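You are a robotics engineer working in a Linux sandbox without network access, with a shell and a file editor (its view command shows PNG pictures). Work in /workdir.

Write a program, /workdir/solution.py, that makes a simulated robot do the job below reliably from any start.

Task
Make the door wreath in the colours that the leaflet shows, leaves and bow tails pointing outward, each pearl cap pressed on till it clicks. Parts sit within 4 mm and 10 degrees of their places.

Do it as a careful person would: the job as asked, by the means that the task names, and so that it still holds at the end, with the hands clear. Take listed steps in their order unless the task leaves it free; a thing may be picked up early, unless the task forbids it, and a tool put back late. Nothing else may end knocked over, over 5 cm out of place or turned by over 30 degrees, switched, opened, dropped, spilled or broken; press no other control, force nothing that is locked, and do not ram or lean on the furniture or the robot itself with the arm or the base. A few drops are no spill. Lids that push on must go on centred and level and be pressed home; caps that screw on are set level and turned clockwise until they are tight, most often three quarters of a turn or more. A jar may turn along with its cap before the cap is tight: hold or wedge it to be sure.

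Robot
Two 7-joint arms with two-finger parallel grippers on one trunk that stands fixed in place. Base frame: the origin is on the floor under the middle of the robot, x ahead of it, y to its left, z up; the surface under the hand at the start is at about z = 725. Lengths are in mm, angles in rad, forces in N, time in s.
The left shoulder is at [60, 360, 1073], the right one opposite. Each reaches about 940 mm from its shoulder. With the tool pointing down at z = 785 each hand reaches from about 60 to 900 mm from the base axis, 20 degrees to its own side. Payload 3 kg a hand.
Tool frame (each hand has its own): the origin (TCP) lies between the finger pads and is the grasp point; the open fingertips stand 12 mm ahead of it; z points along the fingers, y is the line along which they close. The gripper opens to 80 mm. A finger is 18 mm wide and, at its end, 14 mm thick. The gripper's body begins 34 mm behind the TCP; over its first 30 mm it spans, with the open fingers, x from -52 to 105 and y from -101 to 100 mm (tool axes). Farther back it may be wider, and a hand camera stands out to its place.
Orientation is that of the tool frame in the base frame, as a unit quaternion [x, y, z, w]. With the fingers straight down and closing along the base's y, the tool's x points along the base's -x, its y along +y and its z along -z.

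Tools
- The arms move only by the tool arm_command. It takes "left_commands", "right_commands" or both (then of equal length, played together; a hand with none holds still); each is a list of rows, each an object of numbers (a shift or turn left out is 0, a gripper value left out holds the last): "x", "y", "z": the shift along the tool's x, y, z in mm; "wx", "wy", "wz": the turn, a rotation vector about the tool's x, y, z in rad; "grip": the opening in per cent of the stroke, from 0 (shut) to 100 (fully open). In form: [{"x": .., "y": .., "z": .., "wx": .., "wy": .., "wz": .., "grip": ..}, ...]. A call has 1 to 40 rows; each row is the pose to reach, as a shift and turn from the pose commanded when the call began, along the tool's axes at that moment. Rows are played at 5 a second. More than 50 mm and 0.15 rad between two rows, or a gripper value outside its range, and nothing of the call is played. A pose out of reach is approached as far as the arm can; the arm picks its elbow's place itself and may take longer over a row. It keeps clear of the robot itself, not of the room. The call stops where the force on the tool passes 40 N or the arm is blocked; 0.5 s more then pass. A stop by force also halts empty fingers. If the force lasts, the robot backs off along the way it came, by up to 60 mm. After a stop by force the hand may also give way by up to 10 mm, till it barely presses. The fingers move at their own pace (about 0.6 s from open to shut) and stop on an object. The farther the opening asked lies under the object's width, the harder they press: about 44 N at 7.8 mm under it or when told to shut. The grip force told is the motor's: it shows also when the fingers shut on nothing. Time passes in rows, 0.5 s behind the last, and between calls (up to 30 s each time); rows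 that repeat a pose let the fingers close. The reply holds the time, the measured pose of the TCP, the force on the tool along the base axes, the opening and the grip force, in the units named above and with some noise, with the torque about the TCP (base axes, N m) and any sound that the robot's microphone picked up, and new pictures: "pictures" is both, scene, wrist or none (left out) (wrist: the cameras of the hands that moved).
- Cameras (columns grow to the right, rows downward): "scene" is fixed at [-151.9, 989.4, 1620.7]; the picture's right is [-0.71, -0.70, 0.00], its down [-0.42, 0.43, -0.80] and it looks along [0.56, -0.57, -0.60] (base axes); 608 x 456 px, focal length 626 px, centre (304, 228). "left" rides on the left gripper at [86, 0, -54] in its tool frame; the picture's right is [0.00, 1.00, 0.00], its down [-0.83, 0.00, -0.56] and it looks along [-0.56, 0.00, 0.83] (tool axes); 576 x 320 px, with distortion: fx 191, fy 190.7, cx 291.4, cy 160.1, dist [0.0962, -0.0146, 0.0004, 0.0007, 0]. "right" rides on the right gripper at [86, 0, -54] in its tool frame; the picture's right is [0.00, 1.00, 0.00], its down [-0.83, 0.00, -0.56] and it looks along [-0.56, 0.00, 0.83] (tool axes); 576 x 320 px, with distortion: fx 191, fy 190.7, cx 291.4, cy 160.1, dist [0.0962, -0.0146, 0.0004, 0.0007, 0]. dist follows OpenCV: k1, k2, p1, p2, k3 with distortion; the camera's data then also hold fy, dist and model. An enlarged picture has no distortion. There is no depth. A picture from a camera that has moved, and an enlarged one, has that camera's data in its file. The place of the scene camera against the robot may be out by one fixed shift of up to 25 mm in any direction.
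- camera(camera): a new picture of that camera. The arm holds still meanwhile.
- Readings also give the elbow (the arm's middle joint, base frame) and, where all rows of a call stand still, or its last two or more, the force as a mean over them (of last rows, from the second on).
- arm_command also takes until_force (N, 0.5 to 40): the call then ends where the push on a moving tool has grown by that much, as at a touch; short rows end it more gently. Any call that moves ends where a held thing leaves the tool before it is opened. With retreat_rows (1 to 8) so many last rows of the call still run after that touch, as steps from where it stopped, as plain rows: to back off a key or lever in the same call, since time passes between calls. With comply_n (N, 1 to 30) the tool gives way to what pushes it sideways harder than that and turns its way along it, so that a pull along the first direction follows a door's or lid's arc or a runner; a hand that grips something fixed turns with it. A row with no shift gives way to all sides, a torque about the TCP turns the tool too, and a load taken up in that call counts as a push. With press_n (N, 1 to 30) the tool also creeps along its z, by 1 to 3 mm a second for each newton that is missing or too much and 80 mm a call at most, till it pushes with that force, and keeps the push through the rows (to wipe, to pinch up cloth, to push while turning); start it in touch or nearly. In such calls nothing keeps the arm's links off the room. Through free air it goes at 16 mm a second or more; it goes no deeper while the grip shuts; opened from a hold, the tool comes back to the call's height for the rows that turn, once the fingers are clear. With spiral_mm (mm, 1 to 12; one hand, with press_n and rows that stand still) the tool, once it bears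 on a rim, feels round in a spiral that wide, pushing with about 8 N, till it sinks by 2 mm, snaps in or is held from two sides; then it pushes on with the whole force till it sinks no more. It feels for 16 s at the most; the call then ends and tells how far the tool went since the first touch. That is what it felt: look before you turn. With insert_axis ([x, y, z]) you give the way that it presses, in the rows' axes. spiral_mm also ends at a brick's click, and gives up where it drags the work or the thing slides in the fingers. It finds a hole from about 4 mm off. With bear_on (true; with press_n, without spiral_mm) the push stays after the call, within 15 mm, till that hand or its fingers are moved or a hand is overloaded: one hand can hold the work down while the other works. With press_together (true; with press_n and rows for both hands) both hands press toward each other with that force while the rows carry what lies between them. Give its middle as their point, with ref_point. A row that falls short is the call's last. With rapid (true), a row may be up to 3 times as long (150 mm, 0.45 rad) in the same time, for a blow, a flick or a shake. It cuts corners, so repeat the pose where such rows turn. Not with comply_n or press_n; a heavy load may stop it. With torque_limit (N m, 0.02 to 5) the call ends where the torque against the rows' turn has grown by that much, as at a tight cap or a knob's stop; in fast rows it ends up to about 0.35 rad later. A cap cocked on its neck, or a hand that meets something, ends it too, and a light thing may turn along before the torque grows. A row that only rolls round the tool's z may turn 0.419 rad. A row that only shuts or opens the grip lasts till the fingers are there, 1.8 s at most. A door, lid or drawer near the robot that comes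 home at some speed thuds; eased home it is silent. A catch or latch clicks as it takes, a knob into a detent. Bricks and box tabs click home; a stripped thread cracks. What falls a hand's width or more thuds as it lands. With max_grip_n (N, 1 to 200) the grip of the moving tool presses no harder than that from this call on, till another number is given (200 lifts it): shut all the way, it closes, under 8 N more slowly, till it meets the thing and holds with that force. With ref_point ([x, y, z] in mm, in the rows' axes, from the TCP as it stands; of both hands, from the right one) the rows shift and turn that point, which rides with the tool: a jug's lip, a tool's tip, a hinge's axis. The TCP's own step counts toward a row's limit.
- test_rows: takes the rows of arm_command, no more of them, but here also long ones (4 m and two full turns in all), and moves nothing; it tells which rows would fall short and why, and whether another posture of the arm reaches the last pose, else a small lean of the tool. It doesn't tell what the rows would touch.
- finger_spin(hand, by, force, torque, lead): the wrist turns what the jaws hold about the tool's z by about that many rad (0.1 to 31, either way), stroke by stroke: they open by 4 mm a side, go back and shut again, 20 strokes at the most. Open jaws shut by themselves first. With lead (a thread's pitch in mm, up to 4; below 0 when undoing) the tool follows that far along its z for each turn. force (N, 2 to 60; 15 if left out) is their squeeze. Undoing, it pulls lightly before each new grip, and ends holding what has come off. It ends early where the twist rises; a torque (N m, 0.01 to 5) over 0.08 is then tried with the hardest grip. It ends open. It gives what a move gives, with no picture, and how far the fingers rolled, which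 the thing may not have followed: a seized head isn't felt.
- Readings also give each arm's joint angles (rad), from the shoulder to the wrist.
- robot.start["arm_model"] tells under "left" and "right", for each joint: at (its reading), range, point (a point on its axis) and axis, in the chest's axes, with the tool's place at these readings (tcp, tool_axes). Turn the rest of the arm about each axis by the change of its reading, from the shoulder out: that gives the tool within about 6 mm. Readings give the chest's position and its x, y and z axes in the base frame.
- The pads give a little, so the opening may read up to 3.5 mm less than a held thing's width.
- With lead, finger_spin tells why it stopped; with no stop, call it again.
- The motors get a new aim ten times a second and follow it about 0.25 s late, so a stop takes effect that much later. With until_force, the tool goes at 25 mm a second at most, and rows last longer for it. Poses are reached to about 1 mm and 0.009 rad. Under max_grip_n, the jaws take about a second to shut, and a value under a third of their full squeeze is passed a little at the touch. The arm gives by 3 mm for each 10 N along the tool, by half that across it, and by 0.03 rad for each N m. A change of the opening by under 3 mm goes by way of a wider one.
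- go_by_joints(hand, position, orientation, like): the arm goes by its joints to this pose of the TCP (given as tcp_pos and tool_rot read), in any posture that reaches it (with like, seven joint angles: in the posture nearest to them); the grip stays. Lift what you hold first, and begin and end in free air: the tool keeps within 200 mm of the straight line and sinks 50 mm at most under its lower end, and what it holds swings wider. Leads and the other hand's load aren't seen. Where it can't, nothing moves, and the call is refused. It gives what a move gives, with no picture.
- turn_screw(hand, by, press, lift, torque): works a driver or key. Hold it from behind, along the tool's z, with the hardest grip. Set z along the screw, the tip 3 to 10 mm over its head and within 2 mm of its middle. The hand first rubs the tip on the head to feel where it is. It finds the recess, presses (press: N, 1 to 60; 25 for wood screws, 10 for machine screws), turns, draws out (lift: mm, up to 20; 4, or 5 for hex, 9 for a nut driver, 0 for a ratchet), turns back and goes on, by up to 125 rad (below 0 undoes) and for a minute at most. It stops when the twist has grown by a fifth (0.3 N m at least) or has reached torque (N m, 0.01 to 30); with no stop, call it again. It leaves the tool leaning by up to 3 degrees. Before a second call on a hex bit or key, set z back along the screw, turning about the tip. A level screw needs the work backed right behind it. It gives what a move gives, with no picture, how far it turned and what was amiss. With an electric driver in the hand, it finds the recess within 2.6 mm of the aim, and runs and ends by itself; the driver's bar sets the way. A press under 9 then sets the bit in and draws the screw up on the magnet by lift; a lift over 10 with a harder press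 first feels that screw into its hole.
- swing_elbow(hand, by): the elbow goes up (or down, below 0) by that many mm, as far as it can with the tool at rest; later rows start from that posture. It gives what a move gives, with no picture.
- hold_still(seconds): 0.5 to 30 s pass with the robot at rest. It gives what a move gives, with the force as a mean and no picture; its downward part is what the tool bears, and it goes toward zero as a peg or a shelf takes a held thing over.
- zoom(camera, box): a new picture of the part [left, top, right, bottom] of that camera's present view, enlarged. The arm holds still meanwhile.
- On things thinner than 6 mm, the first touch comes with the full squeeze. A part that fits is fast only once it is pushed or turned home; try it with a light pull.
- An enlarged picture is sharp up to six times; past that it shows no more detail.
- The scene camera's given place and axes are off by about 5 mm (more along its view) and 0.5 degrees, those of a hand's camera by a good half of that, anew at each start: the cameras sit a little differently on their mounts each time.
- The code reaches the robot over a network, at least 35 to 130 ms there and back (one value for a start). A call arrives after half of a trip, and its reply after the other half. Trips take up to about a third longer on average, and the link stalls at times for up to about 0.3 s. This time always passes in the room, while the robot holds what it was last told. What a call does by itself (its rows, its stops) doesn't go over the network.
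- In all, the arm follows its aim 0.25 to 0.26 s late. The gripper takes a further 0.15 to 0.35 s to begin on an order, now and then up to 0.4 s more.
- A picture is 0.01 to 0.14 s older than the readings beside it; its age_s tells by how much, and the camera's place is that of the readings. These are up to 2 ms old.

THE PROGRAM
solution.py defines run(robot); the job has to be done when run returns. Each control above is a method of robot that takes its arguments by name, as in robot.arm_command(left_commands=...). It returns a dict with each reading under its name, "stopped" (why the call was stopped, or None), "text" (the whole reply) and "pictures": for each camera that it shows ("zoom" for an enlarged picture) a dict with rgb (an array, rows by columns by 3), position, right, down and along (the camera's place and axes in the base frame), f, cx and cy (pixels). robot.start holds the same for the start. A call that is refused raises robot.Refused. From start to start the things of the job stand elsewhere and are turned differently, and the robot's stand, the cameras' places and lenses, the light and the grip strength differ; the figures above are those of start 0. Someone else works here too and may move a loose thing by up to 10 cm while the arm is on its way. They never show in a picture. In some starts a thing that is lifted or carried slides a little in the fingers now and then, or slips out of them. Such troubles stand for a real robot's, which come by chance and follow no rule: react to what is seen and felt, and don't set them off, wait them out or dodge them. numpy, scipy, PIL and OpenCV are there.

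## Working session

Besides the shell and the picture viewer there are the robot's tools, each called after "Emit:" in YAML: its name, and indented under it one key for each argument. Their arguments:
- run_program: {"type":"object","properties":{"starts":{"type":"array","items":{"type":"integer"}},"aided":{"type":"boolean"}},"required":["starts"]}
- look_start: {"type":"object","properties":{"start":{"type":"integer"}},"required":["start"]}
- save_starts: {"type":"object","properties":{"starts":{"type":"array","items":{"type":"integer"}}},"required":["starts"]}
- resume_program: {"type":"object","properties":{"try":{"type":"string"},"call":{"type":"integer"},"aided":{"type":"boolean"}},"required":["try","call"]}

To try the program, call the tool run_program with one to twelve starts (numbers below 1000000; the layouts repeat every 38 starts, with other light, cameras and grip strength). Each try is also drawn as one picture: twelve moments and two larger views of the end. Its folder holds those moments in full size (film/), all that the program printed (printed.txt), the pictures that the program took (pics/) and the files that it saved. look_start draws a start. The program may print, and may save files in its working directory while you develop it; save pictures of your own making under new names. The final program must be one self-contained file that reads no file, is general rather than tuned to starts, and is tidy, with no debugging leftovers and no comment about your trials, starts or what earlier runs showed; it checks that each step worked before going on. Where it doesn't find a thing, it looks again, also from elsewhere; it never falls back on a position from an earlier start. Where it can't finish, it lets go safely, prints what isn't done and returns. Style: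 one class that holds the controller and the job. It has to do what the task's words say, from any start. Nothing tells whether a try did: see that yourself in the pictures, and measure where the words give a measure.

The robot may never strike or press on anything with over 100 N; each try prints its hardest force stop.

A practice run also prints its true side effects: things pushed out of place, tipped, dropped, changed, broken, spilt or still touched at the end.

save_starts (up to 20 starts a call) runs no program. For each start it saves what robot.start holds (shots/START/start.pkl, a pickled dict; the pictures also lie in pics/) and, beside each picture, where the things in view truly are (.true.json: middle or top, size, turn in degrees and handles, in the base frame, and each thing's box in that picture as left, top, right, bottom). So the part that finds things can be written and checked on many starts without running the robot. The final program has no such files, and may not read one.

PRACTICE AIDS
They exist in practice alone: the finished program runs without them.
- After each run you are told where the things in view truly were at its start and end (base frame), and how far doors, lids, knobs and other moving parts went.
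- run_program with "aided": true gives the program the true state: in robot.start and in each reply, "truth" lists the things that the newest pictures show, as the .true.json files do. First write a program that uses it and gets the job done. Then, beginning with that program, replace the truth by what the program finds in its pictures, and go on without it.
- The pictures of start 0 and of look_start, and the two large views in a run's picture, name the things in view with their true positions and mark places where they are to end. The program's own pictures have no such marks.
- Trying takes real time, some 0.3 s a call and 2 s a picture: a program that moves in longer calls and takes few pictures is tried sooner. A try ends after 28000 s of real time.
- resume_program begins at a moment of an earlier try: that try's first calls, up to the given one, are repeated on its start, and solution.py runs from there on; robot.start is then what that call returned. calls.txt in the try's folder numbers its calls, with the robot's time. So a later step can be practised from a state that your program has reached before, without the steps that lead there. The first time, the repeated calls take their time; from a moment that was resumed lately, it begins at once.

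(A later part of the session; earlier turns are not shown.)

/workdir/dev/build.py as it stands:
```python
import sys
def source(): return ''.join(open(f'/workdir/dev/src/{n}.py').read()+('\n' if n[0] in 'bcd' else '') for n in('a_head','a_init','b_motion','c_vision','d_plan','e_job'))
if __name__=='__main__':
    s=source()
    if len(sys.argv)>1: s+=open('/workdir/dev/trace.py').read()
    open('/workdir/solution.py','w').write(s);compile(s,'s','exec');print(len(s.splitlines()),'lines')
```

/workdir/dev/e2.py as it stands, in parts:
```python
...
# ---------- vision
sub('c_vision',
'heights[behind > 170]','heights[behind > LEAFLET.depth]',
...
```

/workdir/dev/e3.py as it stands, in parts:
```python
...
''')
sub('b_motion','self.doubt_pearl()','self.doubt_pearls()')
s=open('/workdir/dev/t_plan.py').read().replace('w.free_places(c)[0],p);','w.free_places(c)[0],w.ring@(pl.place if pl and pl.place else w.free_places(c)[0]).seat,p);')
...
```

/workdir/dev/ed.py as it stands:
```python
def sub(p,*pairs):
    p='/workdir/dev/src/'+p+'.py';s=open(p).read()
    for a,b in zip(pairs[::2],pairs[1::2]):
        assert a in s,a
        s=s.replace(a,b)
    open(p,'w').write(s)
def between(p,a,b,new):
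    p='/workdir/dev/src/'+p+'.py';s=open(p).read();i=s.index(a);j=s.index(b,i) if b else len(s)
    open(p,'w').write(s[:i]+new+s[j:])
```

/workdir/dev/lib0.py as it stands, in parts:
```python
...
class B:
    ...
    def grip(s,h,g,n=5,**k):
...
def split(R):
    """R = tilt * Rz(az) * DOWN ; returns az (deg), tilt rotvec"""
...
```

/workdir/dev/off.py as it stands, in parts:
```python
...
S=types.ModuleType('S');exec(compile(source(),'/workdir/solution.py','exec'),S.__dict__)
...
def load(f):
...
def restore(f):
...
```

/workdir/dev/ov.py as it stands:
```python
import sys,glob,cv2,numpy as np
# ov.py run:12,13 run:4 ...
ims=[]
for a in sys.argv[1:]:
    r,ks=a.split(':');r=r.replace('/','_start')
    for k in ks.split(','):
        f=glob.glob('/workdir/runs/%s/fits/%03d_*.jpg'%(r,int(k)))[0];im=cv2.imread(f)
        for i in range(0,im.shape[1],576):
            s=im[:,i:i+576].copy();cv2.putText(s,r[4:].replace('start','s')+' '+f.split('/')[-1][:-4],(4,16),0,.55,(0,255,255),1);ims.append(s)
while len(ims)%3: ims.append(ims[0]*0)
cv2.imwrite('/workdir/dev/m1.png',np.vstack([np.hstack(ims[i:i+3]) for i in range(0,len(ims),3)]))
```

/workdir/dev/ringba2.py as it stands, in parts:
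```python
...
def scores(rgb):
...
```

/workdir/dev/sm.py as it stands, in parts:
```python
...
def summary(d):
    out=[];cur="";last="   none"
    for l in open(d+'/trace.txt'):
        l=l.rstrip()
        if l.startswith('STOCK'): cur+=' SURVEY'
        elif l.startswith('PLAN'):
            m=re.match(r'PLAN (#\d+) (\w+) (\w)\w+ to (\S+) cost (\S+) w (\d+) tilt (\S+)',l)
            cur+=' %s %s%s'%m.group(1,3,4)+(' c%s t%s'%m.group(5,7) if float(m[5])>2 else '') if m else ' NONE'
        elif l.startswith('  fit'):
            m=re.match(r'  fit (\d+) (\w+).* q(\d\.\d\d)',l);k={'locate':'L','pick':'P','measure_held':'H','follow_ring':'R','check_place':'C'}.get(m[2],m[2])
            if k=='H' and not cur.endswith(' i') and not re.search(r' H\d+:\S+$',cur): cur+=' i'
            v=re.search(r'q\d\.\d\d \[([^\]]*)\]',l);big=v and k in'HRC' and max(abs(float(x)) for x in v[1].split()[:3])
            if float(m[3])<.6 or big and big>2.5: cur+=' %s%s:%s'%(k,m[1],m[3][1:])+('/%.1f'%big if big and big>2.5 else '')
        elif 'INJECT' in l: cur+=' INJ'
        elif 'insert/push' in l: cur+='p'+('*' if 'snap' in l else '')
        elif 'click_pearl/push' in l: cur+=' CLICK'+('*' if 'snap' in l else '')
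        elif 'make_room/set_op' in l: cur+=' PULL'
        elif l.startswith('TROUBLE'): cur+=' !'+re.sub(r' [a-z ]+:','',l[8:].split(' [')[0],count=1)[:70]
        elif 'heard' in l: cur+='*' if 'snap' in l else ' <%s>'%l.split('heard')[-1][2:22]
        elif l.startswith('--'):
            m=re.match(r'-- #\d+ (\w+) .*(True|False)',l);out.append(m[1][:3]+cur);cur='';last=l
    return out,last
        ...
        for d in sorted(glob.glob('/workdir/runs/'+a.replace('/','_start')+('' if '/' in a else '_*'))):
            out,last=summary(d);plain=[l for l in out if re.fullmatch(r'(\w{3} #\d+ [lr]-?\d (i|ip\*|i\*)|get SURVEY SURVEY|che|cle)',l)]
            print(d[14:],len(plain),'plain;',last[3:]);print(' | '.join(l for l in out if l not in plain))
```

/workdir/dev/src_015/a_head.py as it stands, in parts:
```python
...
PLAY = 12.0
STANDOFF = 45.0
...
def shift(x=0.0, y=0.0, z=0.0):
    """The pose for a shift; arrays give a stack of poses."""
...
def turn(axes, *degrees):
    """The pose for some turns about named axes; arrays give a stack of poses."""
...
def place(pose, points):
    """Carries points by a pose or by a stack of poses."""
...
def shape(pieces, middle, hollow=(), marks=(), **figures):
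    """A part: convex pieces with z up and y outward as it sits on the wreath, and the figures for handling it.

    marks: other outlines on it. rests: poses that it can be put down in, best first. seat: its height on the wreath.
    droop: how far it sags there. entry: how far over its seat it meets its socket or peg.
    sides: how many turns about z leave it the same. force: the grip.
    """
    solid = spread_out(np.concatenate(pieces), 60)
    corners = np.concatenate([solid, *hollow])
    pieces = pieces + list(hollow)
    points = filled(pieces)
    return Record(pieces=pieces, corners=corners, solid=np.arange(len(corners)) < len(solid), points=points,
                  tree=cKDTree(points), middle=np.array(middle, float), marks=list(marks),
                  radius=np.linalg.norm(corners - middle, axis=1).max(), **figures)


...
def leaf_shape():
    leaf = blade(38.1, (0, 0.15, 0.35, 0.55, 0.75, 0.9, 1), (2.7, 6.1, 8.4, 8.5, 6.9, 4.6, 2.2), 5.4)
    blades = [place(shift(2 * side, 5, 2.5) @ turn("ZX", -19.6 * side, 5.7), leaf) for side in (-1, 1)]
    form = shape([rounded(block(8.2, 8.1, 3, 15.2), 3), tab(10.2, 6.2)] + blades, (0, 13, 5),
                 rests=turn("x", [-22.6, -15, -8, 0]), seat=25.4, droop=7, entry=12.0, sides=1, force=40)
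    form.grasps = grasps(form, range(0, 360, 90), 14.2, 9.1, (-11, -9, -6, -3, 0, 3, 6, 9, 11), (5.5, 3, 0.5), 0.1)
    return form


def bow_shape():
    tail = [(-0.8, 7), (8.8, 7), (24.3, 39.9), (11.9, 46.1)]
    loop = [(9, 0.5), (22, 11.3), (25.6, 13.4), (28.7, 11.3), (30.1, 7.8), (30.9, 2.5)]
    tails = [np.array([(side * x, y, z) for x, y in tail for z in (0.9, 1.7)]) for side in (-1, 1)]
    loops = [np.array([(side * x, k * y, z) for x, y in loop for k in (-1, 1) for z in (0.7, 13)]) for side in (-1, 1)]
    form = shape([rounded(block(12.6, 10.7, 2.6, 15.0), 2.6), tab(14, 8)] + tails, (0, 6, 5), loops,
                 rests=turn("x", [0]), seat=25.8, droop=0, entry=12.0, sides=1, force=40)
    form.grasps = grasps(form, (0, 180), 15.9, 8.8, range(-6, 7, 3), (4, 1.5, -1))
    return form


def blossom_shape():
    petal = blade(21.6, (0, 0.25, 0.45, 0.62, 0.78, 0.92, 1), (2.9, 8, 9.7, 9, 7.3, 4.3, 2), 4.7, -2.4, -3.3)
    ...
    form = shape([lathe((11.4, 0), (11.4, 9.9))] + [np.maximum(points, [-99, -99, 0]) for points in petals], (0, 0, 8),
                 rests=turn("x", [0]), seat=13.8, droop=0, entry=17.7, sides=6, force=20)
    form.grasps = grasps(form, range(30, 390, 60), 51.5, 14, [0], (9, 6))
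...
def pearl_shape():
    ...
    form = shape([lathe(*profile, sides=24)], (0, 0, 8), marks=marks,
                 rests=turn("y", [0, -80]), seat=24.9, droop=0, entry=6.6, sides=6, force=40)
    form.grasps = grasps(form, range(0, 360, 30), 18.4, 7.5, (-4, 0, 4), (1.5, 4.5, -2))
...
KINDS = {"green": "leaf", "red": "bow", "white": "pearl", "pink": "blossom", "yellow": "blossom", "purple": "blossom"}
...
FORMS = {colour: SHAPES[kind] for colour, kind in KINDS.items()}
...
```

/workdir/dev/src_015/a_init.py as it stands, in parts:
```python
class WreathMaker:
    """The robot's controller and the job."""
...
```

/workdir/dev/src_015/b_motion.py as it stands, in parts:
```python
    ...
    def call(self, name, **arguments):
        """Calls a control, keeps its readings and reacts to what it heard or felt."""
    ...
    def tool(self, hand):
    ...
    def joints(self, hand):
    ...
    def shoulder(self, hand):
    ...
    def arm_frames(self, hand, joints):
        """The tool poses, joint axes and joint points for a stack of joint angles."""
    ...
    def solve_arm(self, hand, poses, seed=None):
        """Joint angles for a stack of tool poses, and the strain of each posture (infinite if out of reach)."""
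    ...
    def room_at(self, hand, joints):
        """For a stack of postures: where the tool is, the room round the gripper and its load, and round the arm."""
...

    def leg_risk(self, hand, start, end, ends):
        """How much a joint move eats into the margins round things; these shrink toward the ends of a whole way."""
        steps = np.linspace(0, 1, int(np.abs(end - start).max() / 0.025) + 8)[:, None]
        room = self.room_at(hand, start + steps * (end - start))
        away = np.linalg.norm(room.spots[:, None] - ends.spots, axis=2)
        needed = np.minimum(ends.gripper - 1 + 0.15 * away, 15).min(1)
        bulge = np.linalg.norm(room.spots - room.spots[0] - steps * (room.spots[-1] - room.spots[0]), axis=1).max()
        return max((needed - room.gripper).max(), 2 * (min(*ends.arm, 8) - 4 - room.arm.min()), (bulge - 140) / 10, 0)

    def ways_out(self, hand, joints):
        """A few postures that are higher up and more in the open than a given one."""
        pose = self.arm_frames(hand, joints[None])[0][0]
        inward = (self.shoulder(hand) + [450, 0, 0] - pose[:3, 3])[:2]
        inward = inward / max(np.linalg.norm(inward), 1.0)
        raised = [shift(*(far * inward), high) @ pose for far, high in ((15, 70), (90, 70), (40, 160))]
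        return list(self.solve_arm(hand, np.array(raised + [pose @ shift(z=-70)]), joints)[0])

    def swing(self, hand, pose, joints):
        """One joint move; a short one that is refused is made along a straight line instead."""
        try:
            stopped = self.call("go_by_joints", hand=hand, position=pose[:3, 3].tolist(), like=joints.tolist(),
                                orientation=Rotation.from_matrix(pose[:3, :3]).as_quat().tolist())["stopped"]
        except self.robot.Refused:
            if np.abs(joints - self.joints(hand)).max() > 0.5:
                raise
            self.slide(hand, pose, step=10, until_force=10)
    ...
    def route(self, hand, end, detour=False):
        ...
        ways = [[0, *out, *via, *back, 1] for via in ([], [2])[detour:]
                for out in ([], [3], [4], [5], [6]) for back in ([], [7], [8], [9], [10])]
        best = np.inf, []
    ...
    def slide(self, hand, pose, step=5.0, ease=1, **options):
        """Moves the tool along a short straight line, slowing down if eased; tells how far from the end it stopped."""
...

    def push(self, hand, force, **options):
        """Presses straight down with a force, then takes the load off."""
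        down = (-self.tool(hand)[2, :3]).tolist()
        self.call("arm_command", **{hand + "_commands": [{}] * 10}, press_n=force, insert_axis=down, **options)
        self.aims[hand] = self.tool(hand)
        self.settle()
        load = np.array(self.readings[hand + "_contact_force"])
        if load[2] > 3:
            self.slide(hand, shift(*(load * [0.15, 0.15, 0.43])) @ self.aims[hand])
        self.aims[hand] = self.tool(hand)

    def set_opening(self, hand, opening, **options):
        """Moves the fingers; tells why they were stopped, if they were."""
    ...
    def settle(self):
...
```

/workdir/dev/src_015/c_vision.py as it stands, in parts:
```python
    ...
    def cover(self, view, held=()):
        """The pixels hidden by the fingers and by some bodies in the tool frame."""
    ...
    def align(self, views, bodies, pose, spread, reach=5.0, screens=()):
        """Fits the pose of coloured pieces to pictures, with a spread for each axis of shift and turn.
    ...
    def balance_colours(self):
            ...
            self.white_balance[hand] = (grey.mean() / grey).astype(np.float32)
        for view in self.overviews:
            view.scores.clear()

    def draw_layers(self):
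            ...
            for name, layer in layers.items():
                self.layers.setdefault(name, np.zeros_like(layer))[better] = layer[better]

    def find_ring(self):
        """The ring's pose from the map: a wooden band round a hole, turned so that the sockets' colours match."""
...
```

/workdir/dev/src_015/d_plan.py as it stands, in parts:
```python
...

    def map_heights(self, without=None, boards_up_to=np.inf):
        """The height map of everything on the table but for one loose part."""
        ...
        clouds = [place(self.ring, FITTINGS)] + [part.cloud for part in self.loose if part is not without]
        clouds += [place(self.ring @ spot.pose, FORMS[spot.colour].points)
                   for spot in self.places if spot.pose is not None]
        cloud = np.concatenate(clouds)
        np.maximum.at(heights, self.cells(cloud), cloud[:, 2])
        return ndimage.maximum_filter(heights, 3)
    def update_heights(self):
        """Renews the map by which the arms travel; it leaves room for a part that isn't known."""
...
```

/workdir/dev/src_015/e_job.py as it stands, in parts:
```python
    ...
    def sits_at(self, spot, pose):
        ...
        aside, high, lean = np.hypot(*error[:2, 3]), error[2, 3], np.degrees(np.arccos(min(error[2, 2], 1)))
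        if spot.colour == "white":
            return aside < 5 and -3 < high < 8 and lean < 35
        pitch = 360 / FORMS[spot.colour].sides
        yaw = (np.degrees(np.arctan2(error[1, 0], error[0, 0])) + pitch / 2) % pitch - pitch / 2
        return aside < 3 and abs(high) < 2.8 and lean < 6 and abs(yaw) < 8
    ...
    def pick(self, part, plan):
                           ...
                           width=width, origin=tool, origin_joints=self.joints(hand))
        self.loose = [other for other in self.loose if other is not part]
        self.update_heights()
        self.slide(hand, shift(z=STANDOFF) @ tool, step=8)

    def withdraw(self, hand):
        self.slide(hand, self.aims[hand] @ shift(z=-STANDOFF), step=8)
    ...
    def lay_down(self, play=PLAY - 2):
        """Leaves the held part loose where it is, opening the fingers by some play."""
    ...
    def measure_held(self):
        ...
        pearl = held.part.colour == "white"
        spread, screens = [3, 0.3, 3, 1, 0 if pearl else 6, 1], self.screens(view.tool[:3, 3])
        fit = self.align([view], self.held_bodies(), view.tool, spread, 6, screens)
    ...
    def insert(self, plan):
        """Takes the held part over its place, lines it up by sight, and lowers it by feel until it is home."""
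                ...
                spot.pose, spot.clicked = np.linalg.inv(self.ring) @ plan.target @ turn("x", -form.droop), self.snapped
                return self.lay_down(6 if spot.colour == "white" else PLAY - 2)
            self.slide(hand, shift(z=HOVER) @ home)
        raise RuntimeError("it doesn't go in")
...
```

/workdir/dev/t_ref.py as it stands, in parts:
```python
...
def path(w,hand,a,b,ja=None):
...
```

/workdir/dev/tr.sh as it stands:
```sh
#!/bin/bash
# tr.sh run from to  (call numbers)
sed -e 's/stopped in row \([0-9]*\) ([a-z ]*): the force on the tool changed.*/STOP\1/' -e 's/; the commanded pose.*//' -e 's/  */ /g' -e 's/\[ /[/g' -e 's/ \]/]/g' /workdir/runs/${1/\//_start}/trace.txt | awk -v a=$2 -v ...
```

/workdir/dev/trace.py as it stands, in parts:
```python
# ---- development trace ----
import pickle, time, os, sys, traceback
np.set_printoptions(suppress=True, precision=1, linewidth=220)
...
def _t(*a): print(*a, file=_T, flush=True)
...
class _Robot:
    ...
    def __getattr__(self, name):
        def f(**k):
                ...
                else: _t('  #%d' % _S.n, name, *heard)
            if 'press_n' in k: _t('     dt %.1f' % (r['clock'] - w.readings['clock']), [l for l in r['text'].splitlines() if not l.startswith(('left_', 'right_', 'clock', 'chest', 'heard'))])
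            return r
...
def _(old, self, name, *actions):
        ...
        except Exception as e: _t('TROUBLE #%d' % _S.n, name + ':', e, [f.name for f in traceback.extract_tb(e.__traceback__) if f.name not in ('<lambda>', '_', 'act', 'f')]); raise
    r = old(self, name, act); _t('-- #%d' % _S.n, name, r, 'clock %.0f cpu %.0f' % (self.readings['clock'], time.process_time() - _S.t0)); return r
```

```bash
cd /workdir; head -12 runs/016_start15/printed.txt; cat > /tmp/t.py <<'EOF'
import sys;sys.path.insert(0,'/workdir/dev')
from off import *
w,d=restore('runs/015_start15/fits/069.pkl');A=d['views'][-1].tool
w=S.WreathMaker(types.SimpleNamespace(start=pickle.load(open('shots/15/start.pkl','rb'))))
a=w.solve_arm('left',A[None])[0][0]
for yaw_ in (-137.5,-137,-136.5):
  for dy in (-.5,.5):
    G=S.shift(411.2,312+dy,725.5)@S.turn('zx',yaw_,1)@S.shift(0,0,17)@S.turn('z',-90)@S.DOWN
    j,s=w.solve_arm('left',G[None]);b=w.solve_arm('left',(G@S.shift(z=-45))[None],j)[0][0];print(j,s,b)
# which postures put the TCP at the stop place on the way from a?
print(a)
for k in range(7):
    e=np.zeros(7);e[k]=.1;print(k,w.arm_frames('left',(a+e)[None])[0][0,:3,3]-A[:3,3])
EOF
python /tmp/t.py; cat runs/015_start15/pics/42[0-9]_zoom.json
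```

```text
[ 432.2  292.  1001.4] [ 0.17 -0.21  0.    2.45  0.02  1.25  1.6 ] -> [ 0.04 -0.   -0.04  0.   -0.    0.    0.  ] dt 2.3 None
[411.2 312.  987.5] [ 0.65 -0.55 -0.54  2.78 -0.36  0.88 -3.55] -> [ 0.01 -0.   -0.01 -0.   -0.01  0.    0.01] dt 7.7 None
[432.2 292.  901.4] [ 0.17 -0.02  0.    2.54  0.02  0.97  1.59] -> [ 0.05  0.   -0.05 -0.   -0.    0.   -0.  ] dt 7.6 None
[411.2 312.  887.5] [ 0.77 -0.25 -0.71  2.86 -0.34  0.5  -3.59] -> [-0.03  0.    0.03  0.    0.01 -0.01 -0.01] dt 7.8 None
[432.2 292.  851.4] [0.17 0.11 0.   2.55 0.02 0.83 1.59] -> [ 0.1   0.   -0.1  -0.    0.02  0.01 -0.01] dt 7.7 None
[411.2 312.  837.5] [-1.03  0.02  1.15  2.86 -0.08  0.27 -3.76] -> [-0.49  0.17  0.36 -0.02 -0.5   0.07  0.34] dt 7.5 None
[330. 312. 850.] [ 0.18 -0.33  0.    3.13 -0.    0.34  0.18] -> [-0.88 -0.19  1.24 -0.09  1.07  0.21 -0.69] dt 4.8 None
[330. 312. 850.] [ 0.08 -0.33  0.15  3.12  0.14  0.35  1.66] -> [-0.79 -0.18  1.08 -0.09  0.92  0.2  -0.6 ] dt 2.9 None
[330. 312. 850.] [ 0.38 -0.33 -0.32  3.12 -0.3   0.35 -3.3 ] refused it found no way there; nothing moved
[330. 312. 850.] [ 0.18 -0.33  0.    3.13 -0.    0.34 -2.44] refused it found no way there; nothing moved
[350. 450. 850.] [-0.3  -0.19 -0.    3.03 -0.    0.31 -0.3 ] -> [ 0.    0.01 -0.   -0.   -0.01 -0.    0.01] dt 2.9 None
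[350. 450. 850.] [-0.3  -0.19 -0.    3.03 -0.    0.31  1.27] -> [-0.01  0.01  0.01 -0.    0.01 -0.01 -0.01] dt 2.9 None
[[-0.05  0.4   0.02  2.72 -0.83  0.03 -3.18]] [0.23] [-0.32  0.22  0.33  2.8  -0.6   0.16 -3.38]
[[-0.06  0.4   0.02  2.72 -0.83  0.03 -3.18]] [0.23] [-0.33  0.22  0.33  2.8  -0.6   0.16 -3.39]
[[-0.05  0.4   0.01  2.72 -0.82  0.03 -3.18]] [0.23] [-0.32  0.22  0.32  2.8  -0.59  0.16 -3.38]
[[-0.05  0.4   0.01  2.72 -0.82  0.03 -3.18]] [0.23] [-0.32  0.22  0.32  2.8  -0.59  0.16 -3.38]
[[-0.04  0.4   0.01  2.72 -0.81  0.03 -3.18]] [0.24] [-0.31  0.22  0.32  2.8  -0.58  0.15 -3.38]
[[-0.05  0.4   0.01  2.72 -0.81  0.03 -3.18]] [0.24] [-0.31  0.22  0.32  2.8  -0.59  0.15 -3.38]
[0.17 0.25 0.   2.54 0.02 0.7  1.59]
0 [ -8.65 -36.82   0.  ]
1 [-28.58   5.05 -36.41]
2 [ -9.81 -42.23   0.59]
3 [-55.89   9.95 -19.21]
4 [-0.7  -6.47  0.16]
5 [-22.22   3.44  -0.08]
6 [0. 0. 0.]
{"position": [660.7, -71.3, 837.8], "right": [-0.3604, 0.9328, 0.0026], "down": [0.7255, 0.2786, 0.6293], "along": [0.5863, 0.2287, -0.7771], "f": 467.0, "cx": 296.8, "cy": 9.4, "age_s": 0.039}{"position": [660.7, -71.3, 837.8], "right": [-0.3604, 0.9328, 0.0027], "down": [0.7255, 0.2786, 0.6293], "along": [0.5863, 0.2287, -0.7771], "f": 354.2, "cx": 292.5, "cy": 137.6, "age_s": 0.02}
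```

```bash
cd /workdir; dev/tr.sh 015/28 449 480 | grep -v "travel/swing\|set_opening\|withdraw"; dev/tr.sh 015/21 450 466 | grep  "fit\|insert\|push"; python dev/ov.py 015/28:94,98 015/2:73,119 015/21:81,84 015/17:99 015/24:47
```

```text
PLAN #449 purple left to 6 cost 0.1 w 52 tilt 2/0 grasp [0. 0. 17.] y90 t180 target [733.5 117.1 738.8] y-47 t0
 fit 92 pick q0.77 [-0.2 0.1 -0.3 -1.1 -0.6 -0.1] truth-fit [0.1 -0.2 0.3] y-105.0 t0
 fit 93 pick q0.86 [-0.2 0.5 0.4 -0.8 -0.3 -0.1] truth-fit [0.2 -0.8 -0.1] y-105.0 t0
 #454 pick/slide l [670. 613.7 743.1] F [0.5 0.4 -0.5] w 63.4 
 #456 pick/slide l [670. 613.6 787.2] F [0.3 -0.3 0.] w 51.7 
 fit 94 measure_held q0.48 [-0.6 -0.1 0.3 -1. 0.2 -0.] truth-fit [0.9 0.3 0.9] y-136.0 t7
 fit 95 measure_held q0.45 [-1.6 -0.1 -0.1 -0.9 1.7 0.2] truth-fit [-1.4 -2. -1.5] y-136.0 t7
 fit 96 measure_held q0.46 [0.4 0.1 0.7 -1.2 -1.6 0.1] truth-fit [3.2 2.7 3.3] y-136.0 t7
 fit 97 measure_held q0.48 [-2.8 -0.1 -3.2 -1. -0. -0.1] truth-fit [1.1 0.4 1.4] y-136.0 t7
 fit 98 measure_held q0.50 [1.2 0. 3.9 -0.9 0.8 0.] truth-fit [0.9 0.4 0.4] y-136.0 t7
 fit 99 measure_held q0.30 [-1.8 0.1 1.4 -0.7 15.2 -0.2] truth-fit [2.6 2.1 1.3] y-136.0 t7
 fit 100 measure_held q0.42 [0.3 -0. -0.7 -0.9 -16.5 -0.1] truth-fit [-0. -0.6 -0.2] y-136.0 t7
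TROUBLE #459 purple blossom: it can't be made out in the fingers ['move_a_part', 'carry', 'insert', 'measure_held']
-- #459 purple blossom False clock 1062 cpu 114
 #461 put_down/slide l [669.8 614. 749.3] F [-0.3 0.1 0.2] w 51.0 
 #462 put_down/slide l [669.9 614. 743.9] F [-0.2 0.2 0.4] w 51.0 STOP8
 fit 101 locate purple [669.8 614.2 734.1] q0.84 [671.7 614.3 726.1] y-15 t1 low 725.9 truth-fit [0. 0.7 -0.5] y-105.0 t0
PLAN #470 purple left to 6 cost 1.2 w 52 tilt 4/5 grasp [-0.5 0.3 20.] y150 t175 target [733.5 117.1 738.8] y-47 t0
 fit 102 pick q0.79 [-0.1 0.1 -0.2 -0.8 -1. -0.2] truth-fit [0.2 0.5 -0.3] y-105.0 t0
 fit 103 pick q0.90 [-0.6 0.3 0.4 -0.6 -0.5 0.] truth-fit [0.7 -0. -0.7] y-105.0 t0
 #475 pick/slide l [670.9 615. 746.] F [-0.3 -0.3 0.1] w 64.3 
 #477 pick/slide l [671.5 614.7 790.5] F [-0.1 -0.6 -0.5] w 50.3 
 fit 104 measure_held q1.00 [0.8 -0.1 -0.3 0.2 0.2 0.4] truth-fit [0.1 -0.3 -0.3] y-137.0 t0
 fit 105 follow_ring q0.85 [-0.7 -0.3 0. 0. 0. -0.1] 
 fit 79 pick q0.80 [-0.1 -0.1 -0. -0. 0.2 0.] truth-fit [0.2 -0.5 0.6] y-1.0 t0
 fit 80 pick q0.90 [-0.5 -0.2 -0.5 -0.2 0.3 0.1] truth-fit [0.4 -0.9 1.2] y-1.0 t0
 fit 81 measure_held q0.65 [-2.3 -0. -1.1 -0.2 4.9 -0.1] truth-fit [-1.7 -1.3 0.2] y-67.0 t1
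 fit 82 measure_held q0.77 [-3.1 -0. 1.1 -0.5 -0.4 -0.2] truth-fit [-0.3 0.5 0.6] y-67.0 t1
 fit 83 measure_held q0.59 [-0. -0.1 -1.6 -0.3 3.7 -0.2] truth-fit [-2.9 -2.8 1.8] y-67.0 t1
 fit 84 measure_held q0.80 [-2.7 -0. -3.4 -0.4 -1.8 -0.2] truth-fit [-1.4 -0.9 2.1] y-67.0 t1
 fit 85 measure_held q0.67 [0.2 0. 2.2 -0.3 5.7 -0.1] truth-fit [-1.3 -0.8 -0.5] y-67.0 t1
 fit 86 measure_held q0.73 [-0.6 -0. 1.3 -0.4 17.5 -0.1] truth-fit [-1.7 -1.3 2.5] y-67.0 t1
 fit 87 measure_held q0.66 [-0.2 -0. -2.8 -0.2 -12.9 -0.2] truth-fit [-0.8 0. -1.4] y-67.0 t1
 fit 88 follow_ring q0.91 [-0.7 1.1 -0. -0. 0. 0.6] 
 #464 insert/slide l [590.4 42.9 779.2] F [0.9 -0.3 -0.1] w 50.1 
 #465 insert/slide l [589.8 44.3 766.6] F [1. 0.5 1.1] w 50.1 STOP13
 #466 press_home/push l [589.6 43.7 756.2] F [-3.2 2.6 6.3] w 50.1 
```

View /workdir/dev/m1.png

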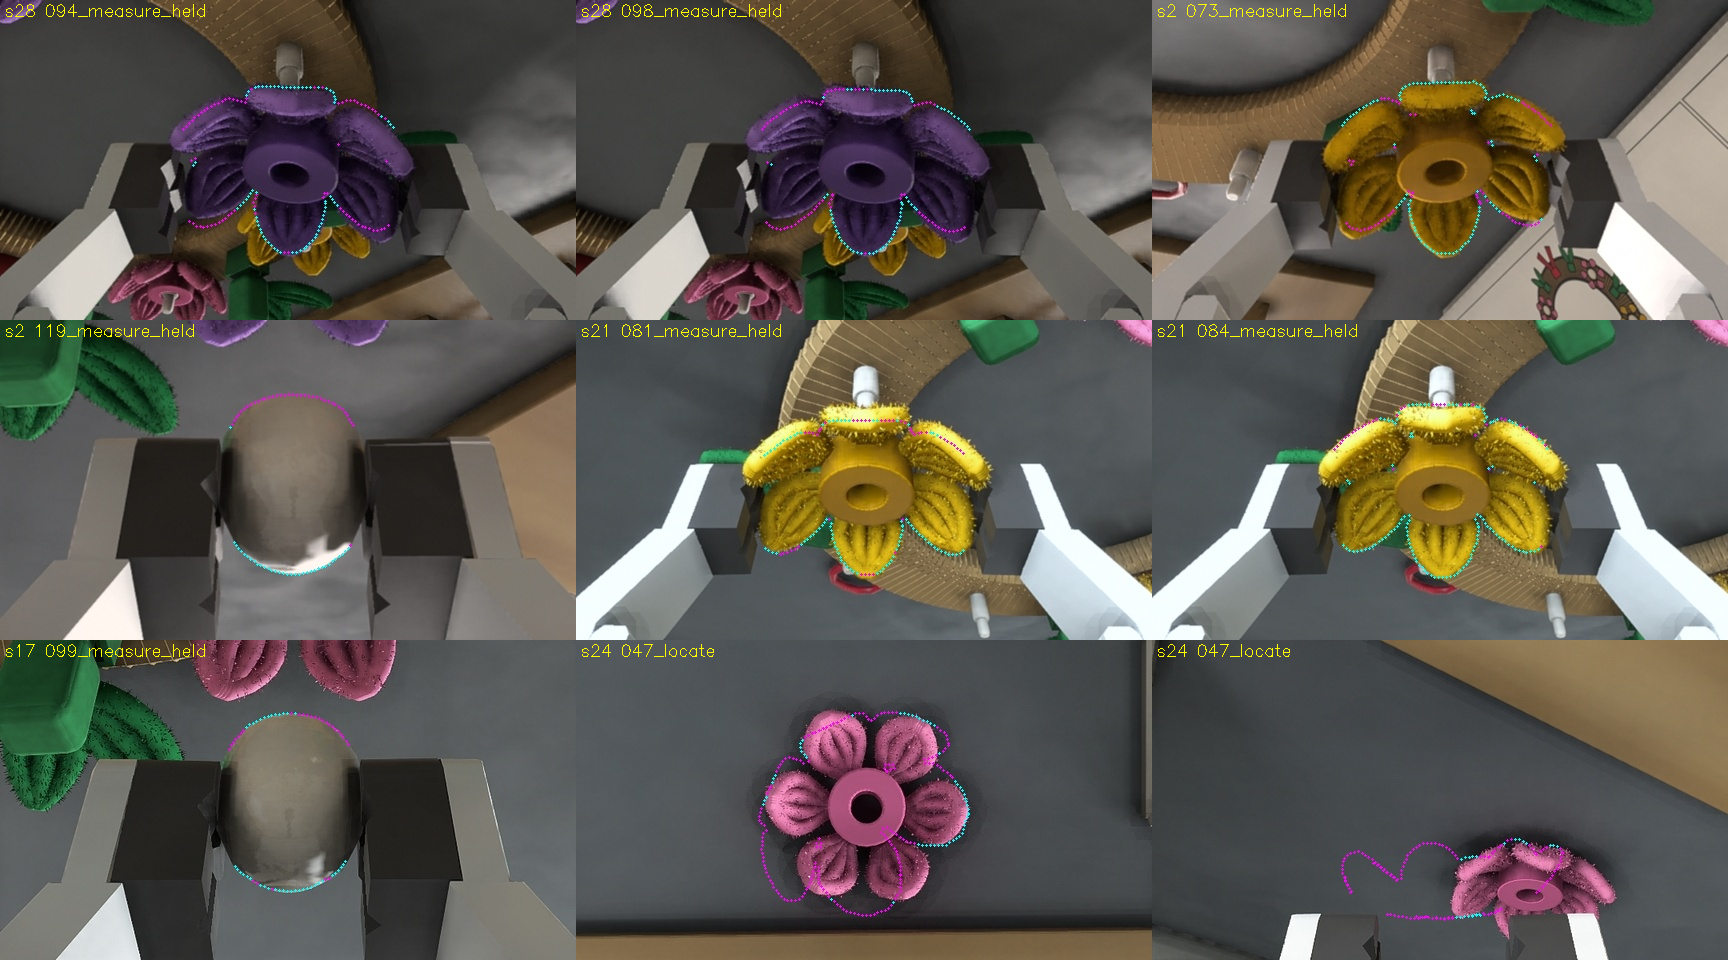

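```bash
cd /workdir; cat > dev/t_roll.py <<'EOF'
import sys,re;sys.path.insert(0,'/workdir/dev')
from off import *
res={}
for d in sorted(glob.glob('runs/015_*')):
    last=''
    for l in open(d+'/trace.txt'):
        m=re.match(r'  fit (\d+) measure_held',l)
        if m and 'measure_held' not in last and 'truth-fit' in l:
            w,D=restore(d+'/fits/%03d.pkl'%int(m[1]));c=D['bodies'][0][1]
            if S.KINDS[c]=='blossom':
                t=min([t for t in D['truth'] if 'blossom' in t['name']],key=lambda t:np.linalg.norm(t['centre']-D['pose'][:3,3]))
                for name,sp in dict(old=[3,.3,3,1,6,1],r3=[3,.5,3,3,6,1],r6=[3,.5,3,6,6,3]).items():
                    f=w.align(D['views'],D['bodies'],D['pose'],sp,6,D['screens'])
                    hub=S.place(f.pose,D['bodies'][0][0]);ax=hub[20:].mean(0)-hub[:20].mean(0);ax/=np.linalg.norm(ax)
                    e=t['centre']-(hub[:20].mean(0)+ax*8.5);res.setdefault(name,[]).append([f.share,np.hypot(*e[:2]),abs(e[2]),abs(np.degrees(np.arccos(ax[2]))-t['tilt'])])
                if res['old'][-1][0]<.8: print(d[-7:],m[1],t['tilt'],*[np.array(res[k][-1]) for k in res])
        last=l
for k,v in res.items(): v=np.array(v);print(k,len(v),np.median(v,0),np.percentile(v[:,1:],95,axis=0),v[:,0].min())
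EOF
python dev/t_roll.py
```

```text
_start2 71 6 [0.72 0.44 1.37 4.66] [0.94 0.33 1.19 1.41] [0.94 0.25 1.23 1.18]
start21 81 1 [0.65 2.47 0.87 3.82] [0.66 2.61 0.81 4.02] [0.68 2.67 0.76 4.01]
start28 94 7 [0.48 1.24 0.21 6.21] [0.87 0.37 1.29 0.82] [0.9  0.35 1.43 0.36]
old 66 [0.96 0.54 0.96 0.82] [1.44 1.67 3.59] 0.48026315789473684
r3 66 [0.97 0.51 1.04 0.59] [1.19 1.62 1.95] 0.6592592592592592
r6 66 [0.97 0.5  1.06 0.53] [1.17 1.64 1.91] 0.6764705882352942
```

```bash
cd /workdir; for s in 2 15 16 17 18 21 24 26 28 29 31; do echo -n "$s: "; grep "check_place" runs/015_start$s/trace.txt | grep truth | tail -n 22 | sed 's/.* t\([0-9]*\)$/\1/' | tr '\n' ' '; echo; done; dev/tr.sh 015/2 590 640 | grep -v "travel/swing\|withdraw"; python dev/ov.py 015/2:$(grep "check_place" runs/015_start2/trace.txt | tail -n 1 | awk '{print $2}')
```

```text
2: 7 7 7 7 0 0 0 0 0 0 0 0 7 7 7 7 7 7 7 0 0 7 
15: 7 7 7 0 0 0 0 0 0 0 0 0 7 7 7 7 7 7 0 0 0 0 
16: 7 7 7 0 0 0 0 0 0 0 0 0 7 7 7 7 7 7 0 0 0 0 
17: 7 7 7 7 0 0 0 0 0 0 0 0 0 7 8 8 7 7 7 0 0 0 
18: 7 7 7 7 0 0 0 0 0 0 0 0 0 7 7 7 7 7 7 0 0 0 
21: 7 7 7 9 7 0 0 0 0 0 0 0 0 7 7 7 7 7 7 0 0 0 
24: 7 7 7 7 0 0 0 0 0 0 0 0 0 7 7 7 7 7 7 0 0 0 
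26: 7 7 7 7 0 0 0 0 0 0 0 0 0 7 7 7 7 7 7 0 0 0 
28: 7 7 7 7 0 0 0 0 0 0 0 0 0 7 7 7 7 7 7 0 0 0 
29: 8 7 7 7 0 0 0 0 0 0 0 0 0 7 7 7 7 7 7 0 0 0 
31: 8 8 7 7 0 0 0 0 0 0 0 0 1 7 7 7 7 7 7 0 0 1 
 #590 let_go/set_opening l [567.2 194.4 767.8] F [-0.2 -0.1 -0.1] w 23.3 
 fit 139 follow_ring q0.84 [-0.1 0.2 0. 0. 0. 0.4] 
 fit 140 check_place q1.00 [-0.6 -0. 1.3 -0. -0. 0.] 
-- #593 white pearl True clock 1092 cpu 130
 fit 141 locate red [627.3 -169.8 737.] q0.67 [606.8 -163.1 744.3] y-106 t1 low 732.2 truth-fit [0.5 0.6 0.7] y74.0 t0
PLAN #600 red left to 0 cost 0.1 w 16 tilt 1/0 grasp [-0. 0. 16.8] y180 t180 target [642.4 235.8 750.8] y4 t0
 #601 pick/set_opening l [389.8 480. 1170.1] F [0.5 0.5 0.4] w 28.2 
 fit 142 pick q0.64 [-0.1 0.2 0.2 -0. 1. -0.2] truth-fit [0.3 0.7 0.5] y74.0 t0
 fit 143 pick q0.62 [0.3 0.3 -0.4 0.1 -0.1 -0.] truth-fit [0.1 1.1 0.9] y74.0 t0
 #607 pick/slide l [606.8 -164.3 762.8] F [0. 0.9 0.6] w 28.2 
 #608 <genexpr>/set_opening l [606.8 -164.3 762.8] F [0. -0.7 0.3] w 15.5 
 #609 pick/slide l [607.3 -163.5 806.] F [0.3 0.8 -0.5] w 15.6 
 fit 144 measure_held q0.91 [-0.2 0.1 0.4 1.1 -2.4 -0.2] truth-fit [-1.2 -0.6 0.4] y-176.0 t3
 fit 145 follow_ring q0.91 [0. -0.2 0. 0. -0. -0.4] 
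 #615 insert/slide l [643.7 235.5 785.8] F [0.3 -0.2 0.5] w 15.6 
 #616 insert/slide l [643.8 236. 768.9] F [0. -0.4 -0.7] w 15.6 STOP16
 #617 let_go/set_opening l [643.8 236. 768.9] F [0.6 -0.6 -0.1] w 25.6 
 fit 146 follow_ring q0.93 [-0.2 0. -0. -0. -0. 0.1] 
 fit 147 check_place q0.91 [0.5 0.8 0.4 -5.7 0.8 0.2] truth-fit [-0.2 -0.2 -0.4] y-176.0 t7
-- #620 red bow True clock 1143 cpu 133
 fit 148 follow_ring q0.84 [0. -0. 0. 0. -0. 0.1] 
 fit 149 check_place q0.97 [0.2 -0.3 0.5 0.6 -0.1 0.2] truth-fit [0.1 0.7 -0.9] y29.0 t7
 fit 150 check_place q0.87 [0.2 -0.5 0.4 0.5 0.4 1.2] truth-fit [0.1 0.8 -0.5] y-22.0 t7
 fit 151 check_place q0.99 [0. 0.2 0.8 0.4 -0.1 0.3] truth-fit [-0.1 0.1 -1.6] y81.0 t7
 fit 152 check_place q1.00 [-0.3 -0.4 0.5 1.1 0.1 -0.2] truth-fit [1.8 0. -1.6] y-73.0 t7
 fit 153 check_place q0.99 [0.1 -0. 1.2 1.2 -0.6 0.4] truth-fit [-0.1 -0.4 -1.3] y132.0 t7
 fit 154 check_place q1.00 [0.5 -0.1 0.5 0.2 0.2 -0.7] truth-fit [0.9 -0.4 -1.1] y-125.0 t7
 fit 155 check_place q1.00 [-0.5 1. -0. 0. 0. 0.] 
 fit 156 check_place q1.00 [0.4 0.3 0.6 0. -0. 0.] truth-fit [0.3 0.1 -1.1] y-1.0 t0
 fit 157 check_place q1.00 [-1. 0.4 0.8 0. -0. -0.] 
 fit 158 check_place q1.00 [1.3 0.7 0.5 0. -0. -0.] 
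 fit 159 check_place q1.00 [1.2 1.6 -0.1 -0. 0. 0.] truth-fit [0.5 -0.3 -0.8] y-142.0 t0
 fit 160 check_place q1.00 [-0.7 0.3 0.8 0. -0. -0.] 
 fit 161 check_place q0.85 [0. 0.2 0. -0.2 -0.6 -0.4] truth-fit [-0.2 -0.4 -0.3] y-176.0 t7
-- #635 checking the wreath True clock 1157 cpu 136
-- #637 clearing the hands True clock 1164 cpu 136
```

```bash
cd /workdir && cat > /tmp/e5.py <<'EOF'
import sys;sys.path.insert(0,'/workdir/dev')
from ed import *
sub('c_vision','''        for view in self.overviews:
            view.scores.clear()
''','','''                self.layers.setdefault(name, np.zeros_like(layer))[better] = layer[better]
''','''                self.layers.setdefault(name, np.zeros_like(layer))[better] = layer[better]
            view.scores.clear()
''')
between('b_motion','    def leg_risk(','    def swing(','''    def leg_risk(self, hand, start, end, ends):
        """How much a joint move eats into the margins round things; these shrink toward the ends of a whole way.

        In a wide turn with the elbow folded, the arm may sink by 50 mm to get round itself.
        """
        change = np.abs(end - start).max()
        steps = np.linspace(0, 1, int(change / 0.025) + 8)[:, None]
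        room = self.room_at(hand, start + steps * (end - start))
        away = np.linalg.norm(room.spots[:, None] - ends.spots, axis=2)
        needed = np.minimum(ends.gripper - 1 + 0.15 * away, 15).min(1)
        bulge = np.linalg.norm(room.spots - room.spots[0] - steps * (room.spots[-1] - room.spots[0]), axis=1).max()
        sinking = change > 1.5 and max(start[3], end[3]) > 2.6 and room.gripper.min() < 50
        return max((needed - room.gripper).max(), 2 * (min(*ends.arm, 8) - 4 - room.arm.min()), (bulge - 140) / 10,
                   float(sinking))

    def ways_out(self, hand, joints):
        """A few postures that are higher up and more in the open than a given one."""
        pose = self.arm_frames(hand, joints[None])[0][0]
        inward = (self.shoulder(hand) + [450, 0, 0] - pose[:3, 3])[:2]
        span = max(np.linalg.norm(inward), 1.0)
        raised = [shift(*(inward * far / span), high) @ pose
                  for far, high in ((span / 4, 25), (15, 70), (90, 70), (40, 160))]
        return list(self.solve_arm(hand, np.array(raised + [pose @ shift(z=-70)]), joints)[0])

''')
sub('b_motion','''                for out in ([], [3], [4], [5], [6]) for back in ([], [7], [8], [9], [10])]''',
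'''                for out in ([], [3], [4], [5], [6], [7]) for back in ([], [8], [9], [10], [11], [12])]''')
between('b_motion','    def push(','    def set_opening(','''    def push(self, hand, force, **options):
        """Presses straight down with a force, then takes the load off."""
        down = (-self.tool(hand)[2, :3]).tolist()
        self.call("arm_command", **{hand + "_commands": [{}] * 10}, press_n=force, insert_axis=down, **options)
        self.aims[hand] = self.tool(hand)
        self.settle()
        load = np.array(self.readings[hand + "_contact_force"])
        if load[2] > 3:
            self.slide(hand, shift(*(load * [0.15, 0.15, 0.43])) @ self.aims[hand])
        self.aims[hand] = self.tool(hand)

''')
sub('a_head','seat=25.4, droop=7, entry=12.0, sides=1, force=40)','seat=25.4, droop=7, entry=12.0, sides=1, force=40,\n                 sway=(1, 6))',
'seat=25.8, droop=0, entry=12.0, sides=1, force=40)','seat=25.8, droop=3, entry=12.0, sides=1, force=40, sway=(1, 6))',
'entry=17.7, sides=6, force=20)','entry=17.7, sides=6, force=20, sway=(4, 6))',
'entry=6.6, sides=6, force=40)','entry=6.6, sides=6, force=40, sway=(1, 0))',
'''    sides: how many turns about z leave it the same. force: the grip.
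''','''    sides: how many turns about z leave it the same. force: the grip. sway: how far it may turn in the fingers,
    about the tool's x and y.
''')
sub('e_job','spread, screens = [3, 0.3, 3, 1, 0 if pearl else 6, 1], self.screens','spread, screens = [3, 0.4, 3, *form.sway, 1], self.screens',
'''        self.slide(hand, shift(z=STANDOFF) @ tool, step=8)

    def withdraw(''','''        self.lift(part.cloud)

    def lift(self, cloud):
        """Lifts the held part; one that reaches under the wreath's leaves or petals is drawn out first."""
        hand = self.held.hand
        outward = (cloud.mean(0) - self.ring[:3, 3]) * [1, 1, 0]
        beside = np.linalg.norm(outward) > 125
        if beside and any(cKDTree(cover[:, :2]).query(cloud[:, :2])[0].min() < 3 for cover in self.seated_clouds()):
            self.slide(hand, shift(*25 * outward / np.linalg.norm(outward)) @ self.aims[hand], until_force=5)
        self.slide(hand, shift(z=STANDOFF) @ self.aims[hand], step=8)

    def withdraw(''',
'''        self.loose = [other for other in self.loose if other is not part]
        self.update_heights()
''','''        self.loose = [other for other in self.loose if other is not part]
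        self.update_heights()
''',
'''                return self.lay_down(6 if spot.colour == "white" else PLAY - 2)
''','''                if spot.colour == "white":
                    self.slide(hand, shift(z=1.2) @ self.aims[hand])
                return self.lay_down(6 if spot.colour == "white" else PLAY - 2)
''')
sub('d_plan','''        clouds += [place(self.ring @ spot.pose, FORMS[spot.colour].points)
                   for spot in self.places if spot.pose is not None]
        cloud = np.concatenate(clouds)
''','''        cloud = np.concatenate(clouds + self.seated_clouds())
''','''    def map_heights(''','''    def seated_clouds(self):
        return [place(self.ring @ spot.pose, FORMS[spot.colour].points) for spot in self.places if spot.pose is not None]

    def map_heights(''')
EOF
python /tmp/e5.py; grep -h -B1 "let_go/set_opening" runs/015_*/trace.txt | grep -A1 "snap" | grep -v "^--" | grep -A1 "insert/slide" | sed 's/stopped in row.*measured one//' | head -20
```

```text
(no output)
```

```bash
cd /workdir && python dev/build.py && (export OMP_NUM_THREADS=1; python dev/mock.py 15 21 24 31 12 > /tmp/m1.txt 2>&1 & python dev/mock.py 22 8 28 2 36 > /tmp/m2.txt 2>&1; wait; cat /tmp/m1.txt /tmp/m2.txt | uniq -c | cut -c1-400)
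```

```text
1635 lines
      1 The wreath is done.
      1 15 rss292 legs 142 33s g:r-1(2.6)
      1 The wreath is done.
      1 21 rss353 legs 147 34s g:l-5(3.5) g:rR(3.8) g:r3(4.4) p:l2(3.9)
      1 The wreath is done.
      1 24 rss387 legs 139 33s g:r-1(3.5) g:r3(4.0)
      1 The wreath is done.
      1 31 rss445 legs 166 40s g:rR(3.9) w:l-6(3.1) r:rR(4.6)
      1 The wreath is done.
      1 12 rss483 legs 151 34s g:r-3(3.4)
      1 The wreath is done.
      1 22 rss293 legs 157 36s w:l2(3.5)
      1 The wreath is done.
      1 8 rss343 legs 140 34s g:r5(6.3) g:r-5(3.0)
      1 The wreath is done.
      1 28 rss386 legs 164 37s g:rR(6.6) g:rR(6.3)
      1 The wreath is done.
      1 2 rss438 legs 149 33s g:r1(3.8) g:r-1(3.0) w:l-6(2.9)
      1 36 rss438 legs 55 1s 
```

```bash
cd /workdir && python - <<'EOF'
p='dev/trace.py';s=open(p).read()
s=s.replace("import pickle, time, os, sys, traceback","import pickle, time, os, sys, traceback, resource")
s=s.replace("'clock %.0f cpu %.0f' % (self.readings['clock'], time.process_time() - _S.t0)","'clock %.0f cpu %.0f rss %d' % (self.readings['clock'], time.process_time() - _S.t0, resource.getrusage(0).ru_maxrss >> 10)")
s=s.replace("            if 'press_n' in k:","            if 'like' in k and (r['stopped'] or np.abs(np.array(r[h + '_joint angles']) - k['like']).max() > 0.45): _t('     POSTURE #%d' % _S.n, w.joints(h), np.array(k['like']), np.array(r[h + '_joint angles']), np.array(k['position']))\n            if 'press_n' in k:")
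open(p,'w').write(s)
p='dev/sm.py';s=open(p).read()
s=s.replace("elif 'insert/push' in l:","elif 'POSTURE' in l: cur+=' Q'+l.split()[1]\n        elif 'passed its limit' in l and not l.startswith('TROUBLE'): cur+=' F40'+l.split()[0]\n        elif 'lift/slide' in l and 'lift/slide' in prev: cur+=' DRAW'\n        elif 'press_home/push' in l:")
s=s.replace("        l=l.rstrip()\n","        prev,l=now,l.rstrip();now=l\n").replace('last="   none"','last="   none";now=""').replace("(i|ip\\*|i\\*)","(i|ip\\*?|i\\*)").replace("get SURVEY SURVEY","get \\S+ SURVEY \\S+ SURVEY")
open(p,'w').write(s)
EOF
python dev/sm.py 015/31 015/26; python dev/build.py dev && rm -rf dev/src_017 && cp -r dev/src dev/src_017
```

```text
015_start31 20 plain; #701 clearing the hands True clock 1274 cpu 154
gre #210 rRELAY c3.9 t28/27 | pur #410 l-6 !#418 the grip is 11 mm wide | whi #509 l6 c3.2 t25/25 i H114:.70/2.7 H115:.72/4.2 H116:.72/3.4pp !#534 it doesn't seem to be home | whi CLICK* | whi #553 l2 i H125:.73/2.6 H126:.74/3.1 H127:.49 H128:.70/3.6p* | whi | red #643 rRELAY c4.6 t15/15 F40#649
015_start26 18 plain; #633 clearing the hands True clock 1166 cpu 142
pin #261 l2 c2.1 t22/20 i | pur #392 l-6 ipp | whi #564 l-6 i H129:.75/3.5 H130:.34 H131:.79/3.7p* | red #592 r0 ipp
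1720 lines
```

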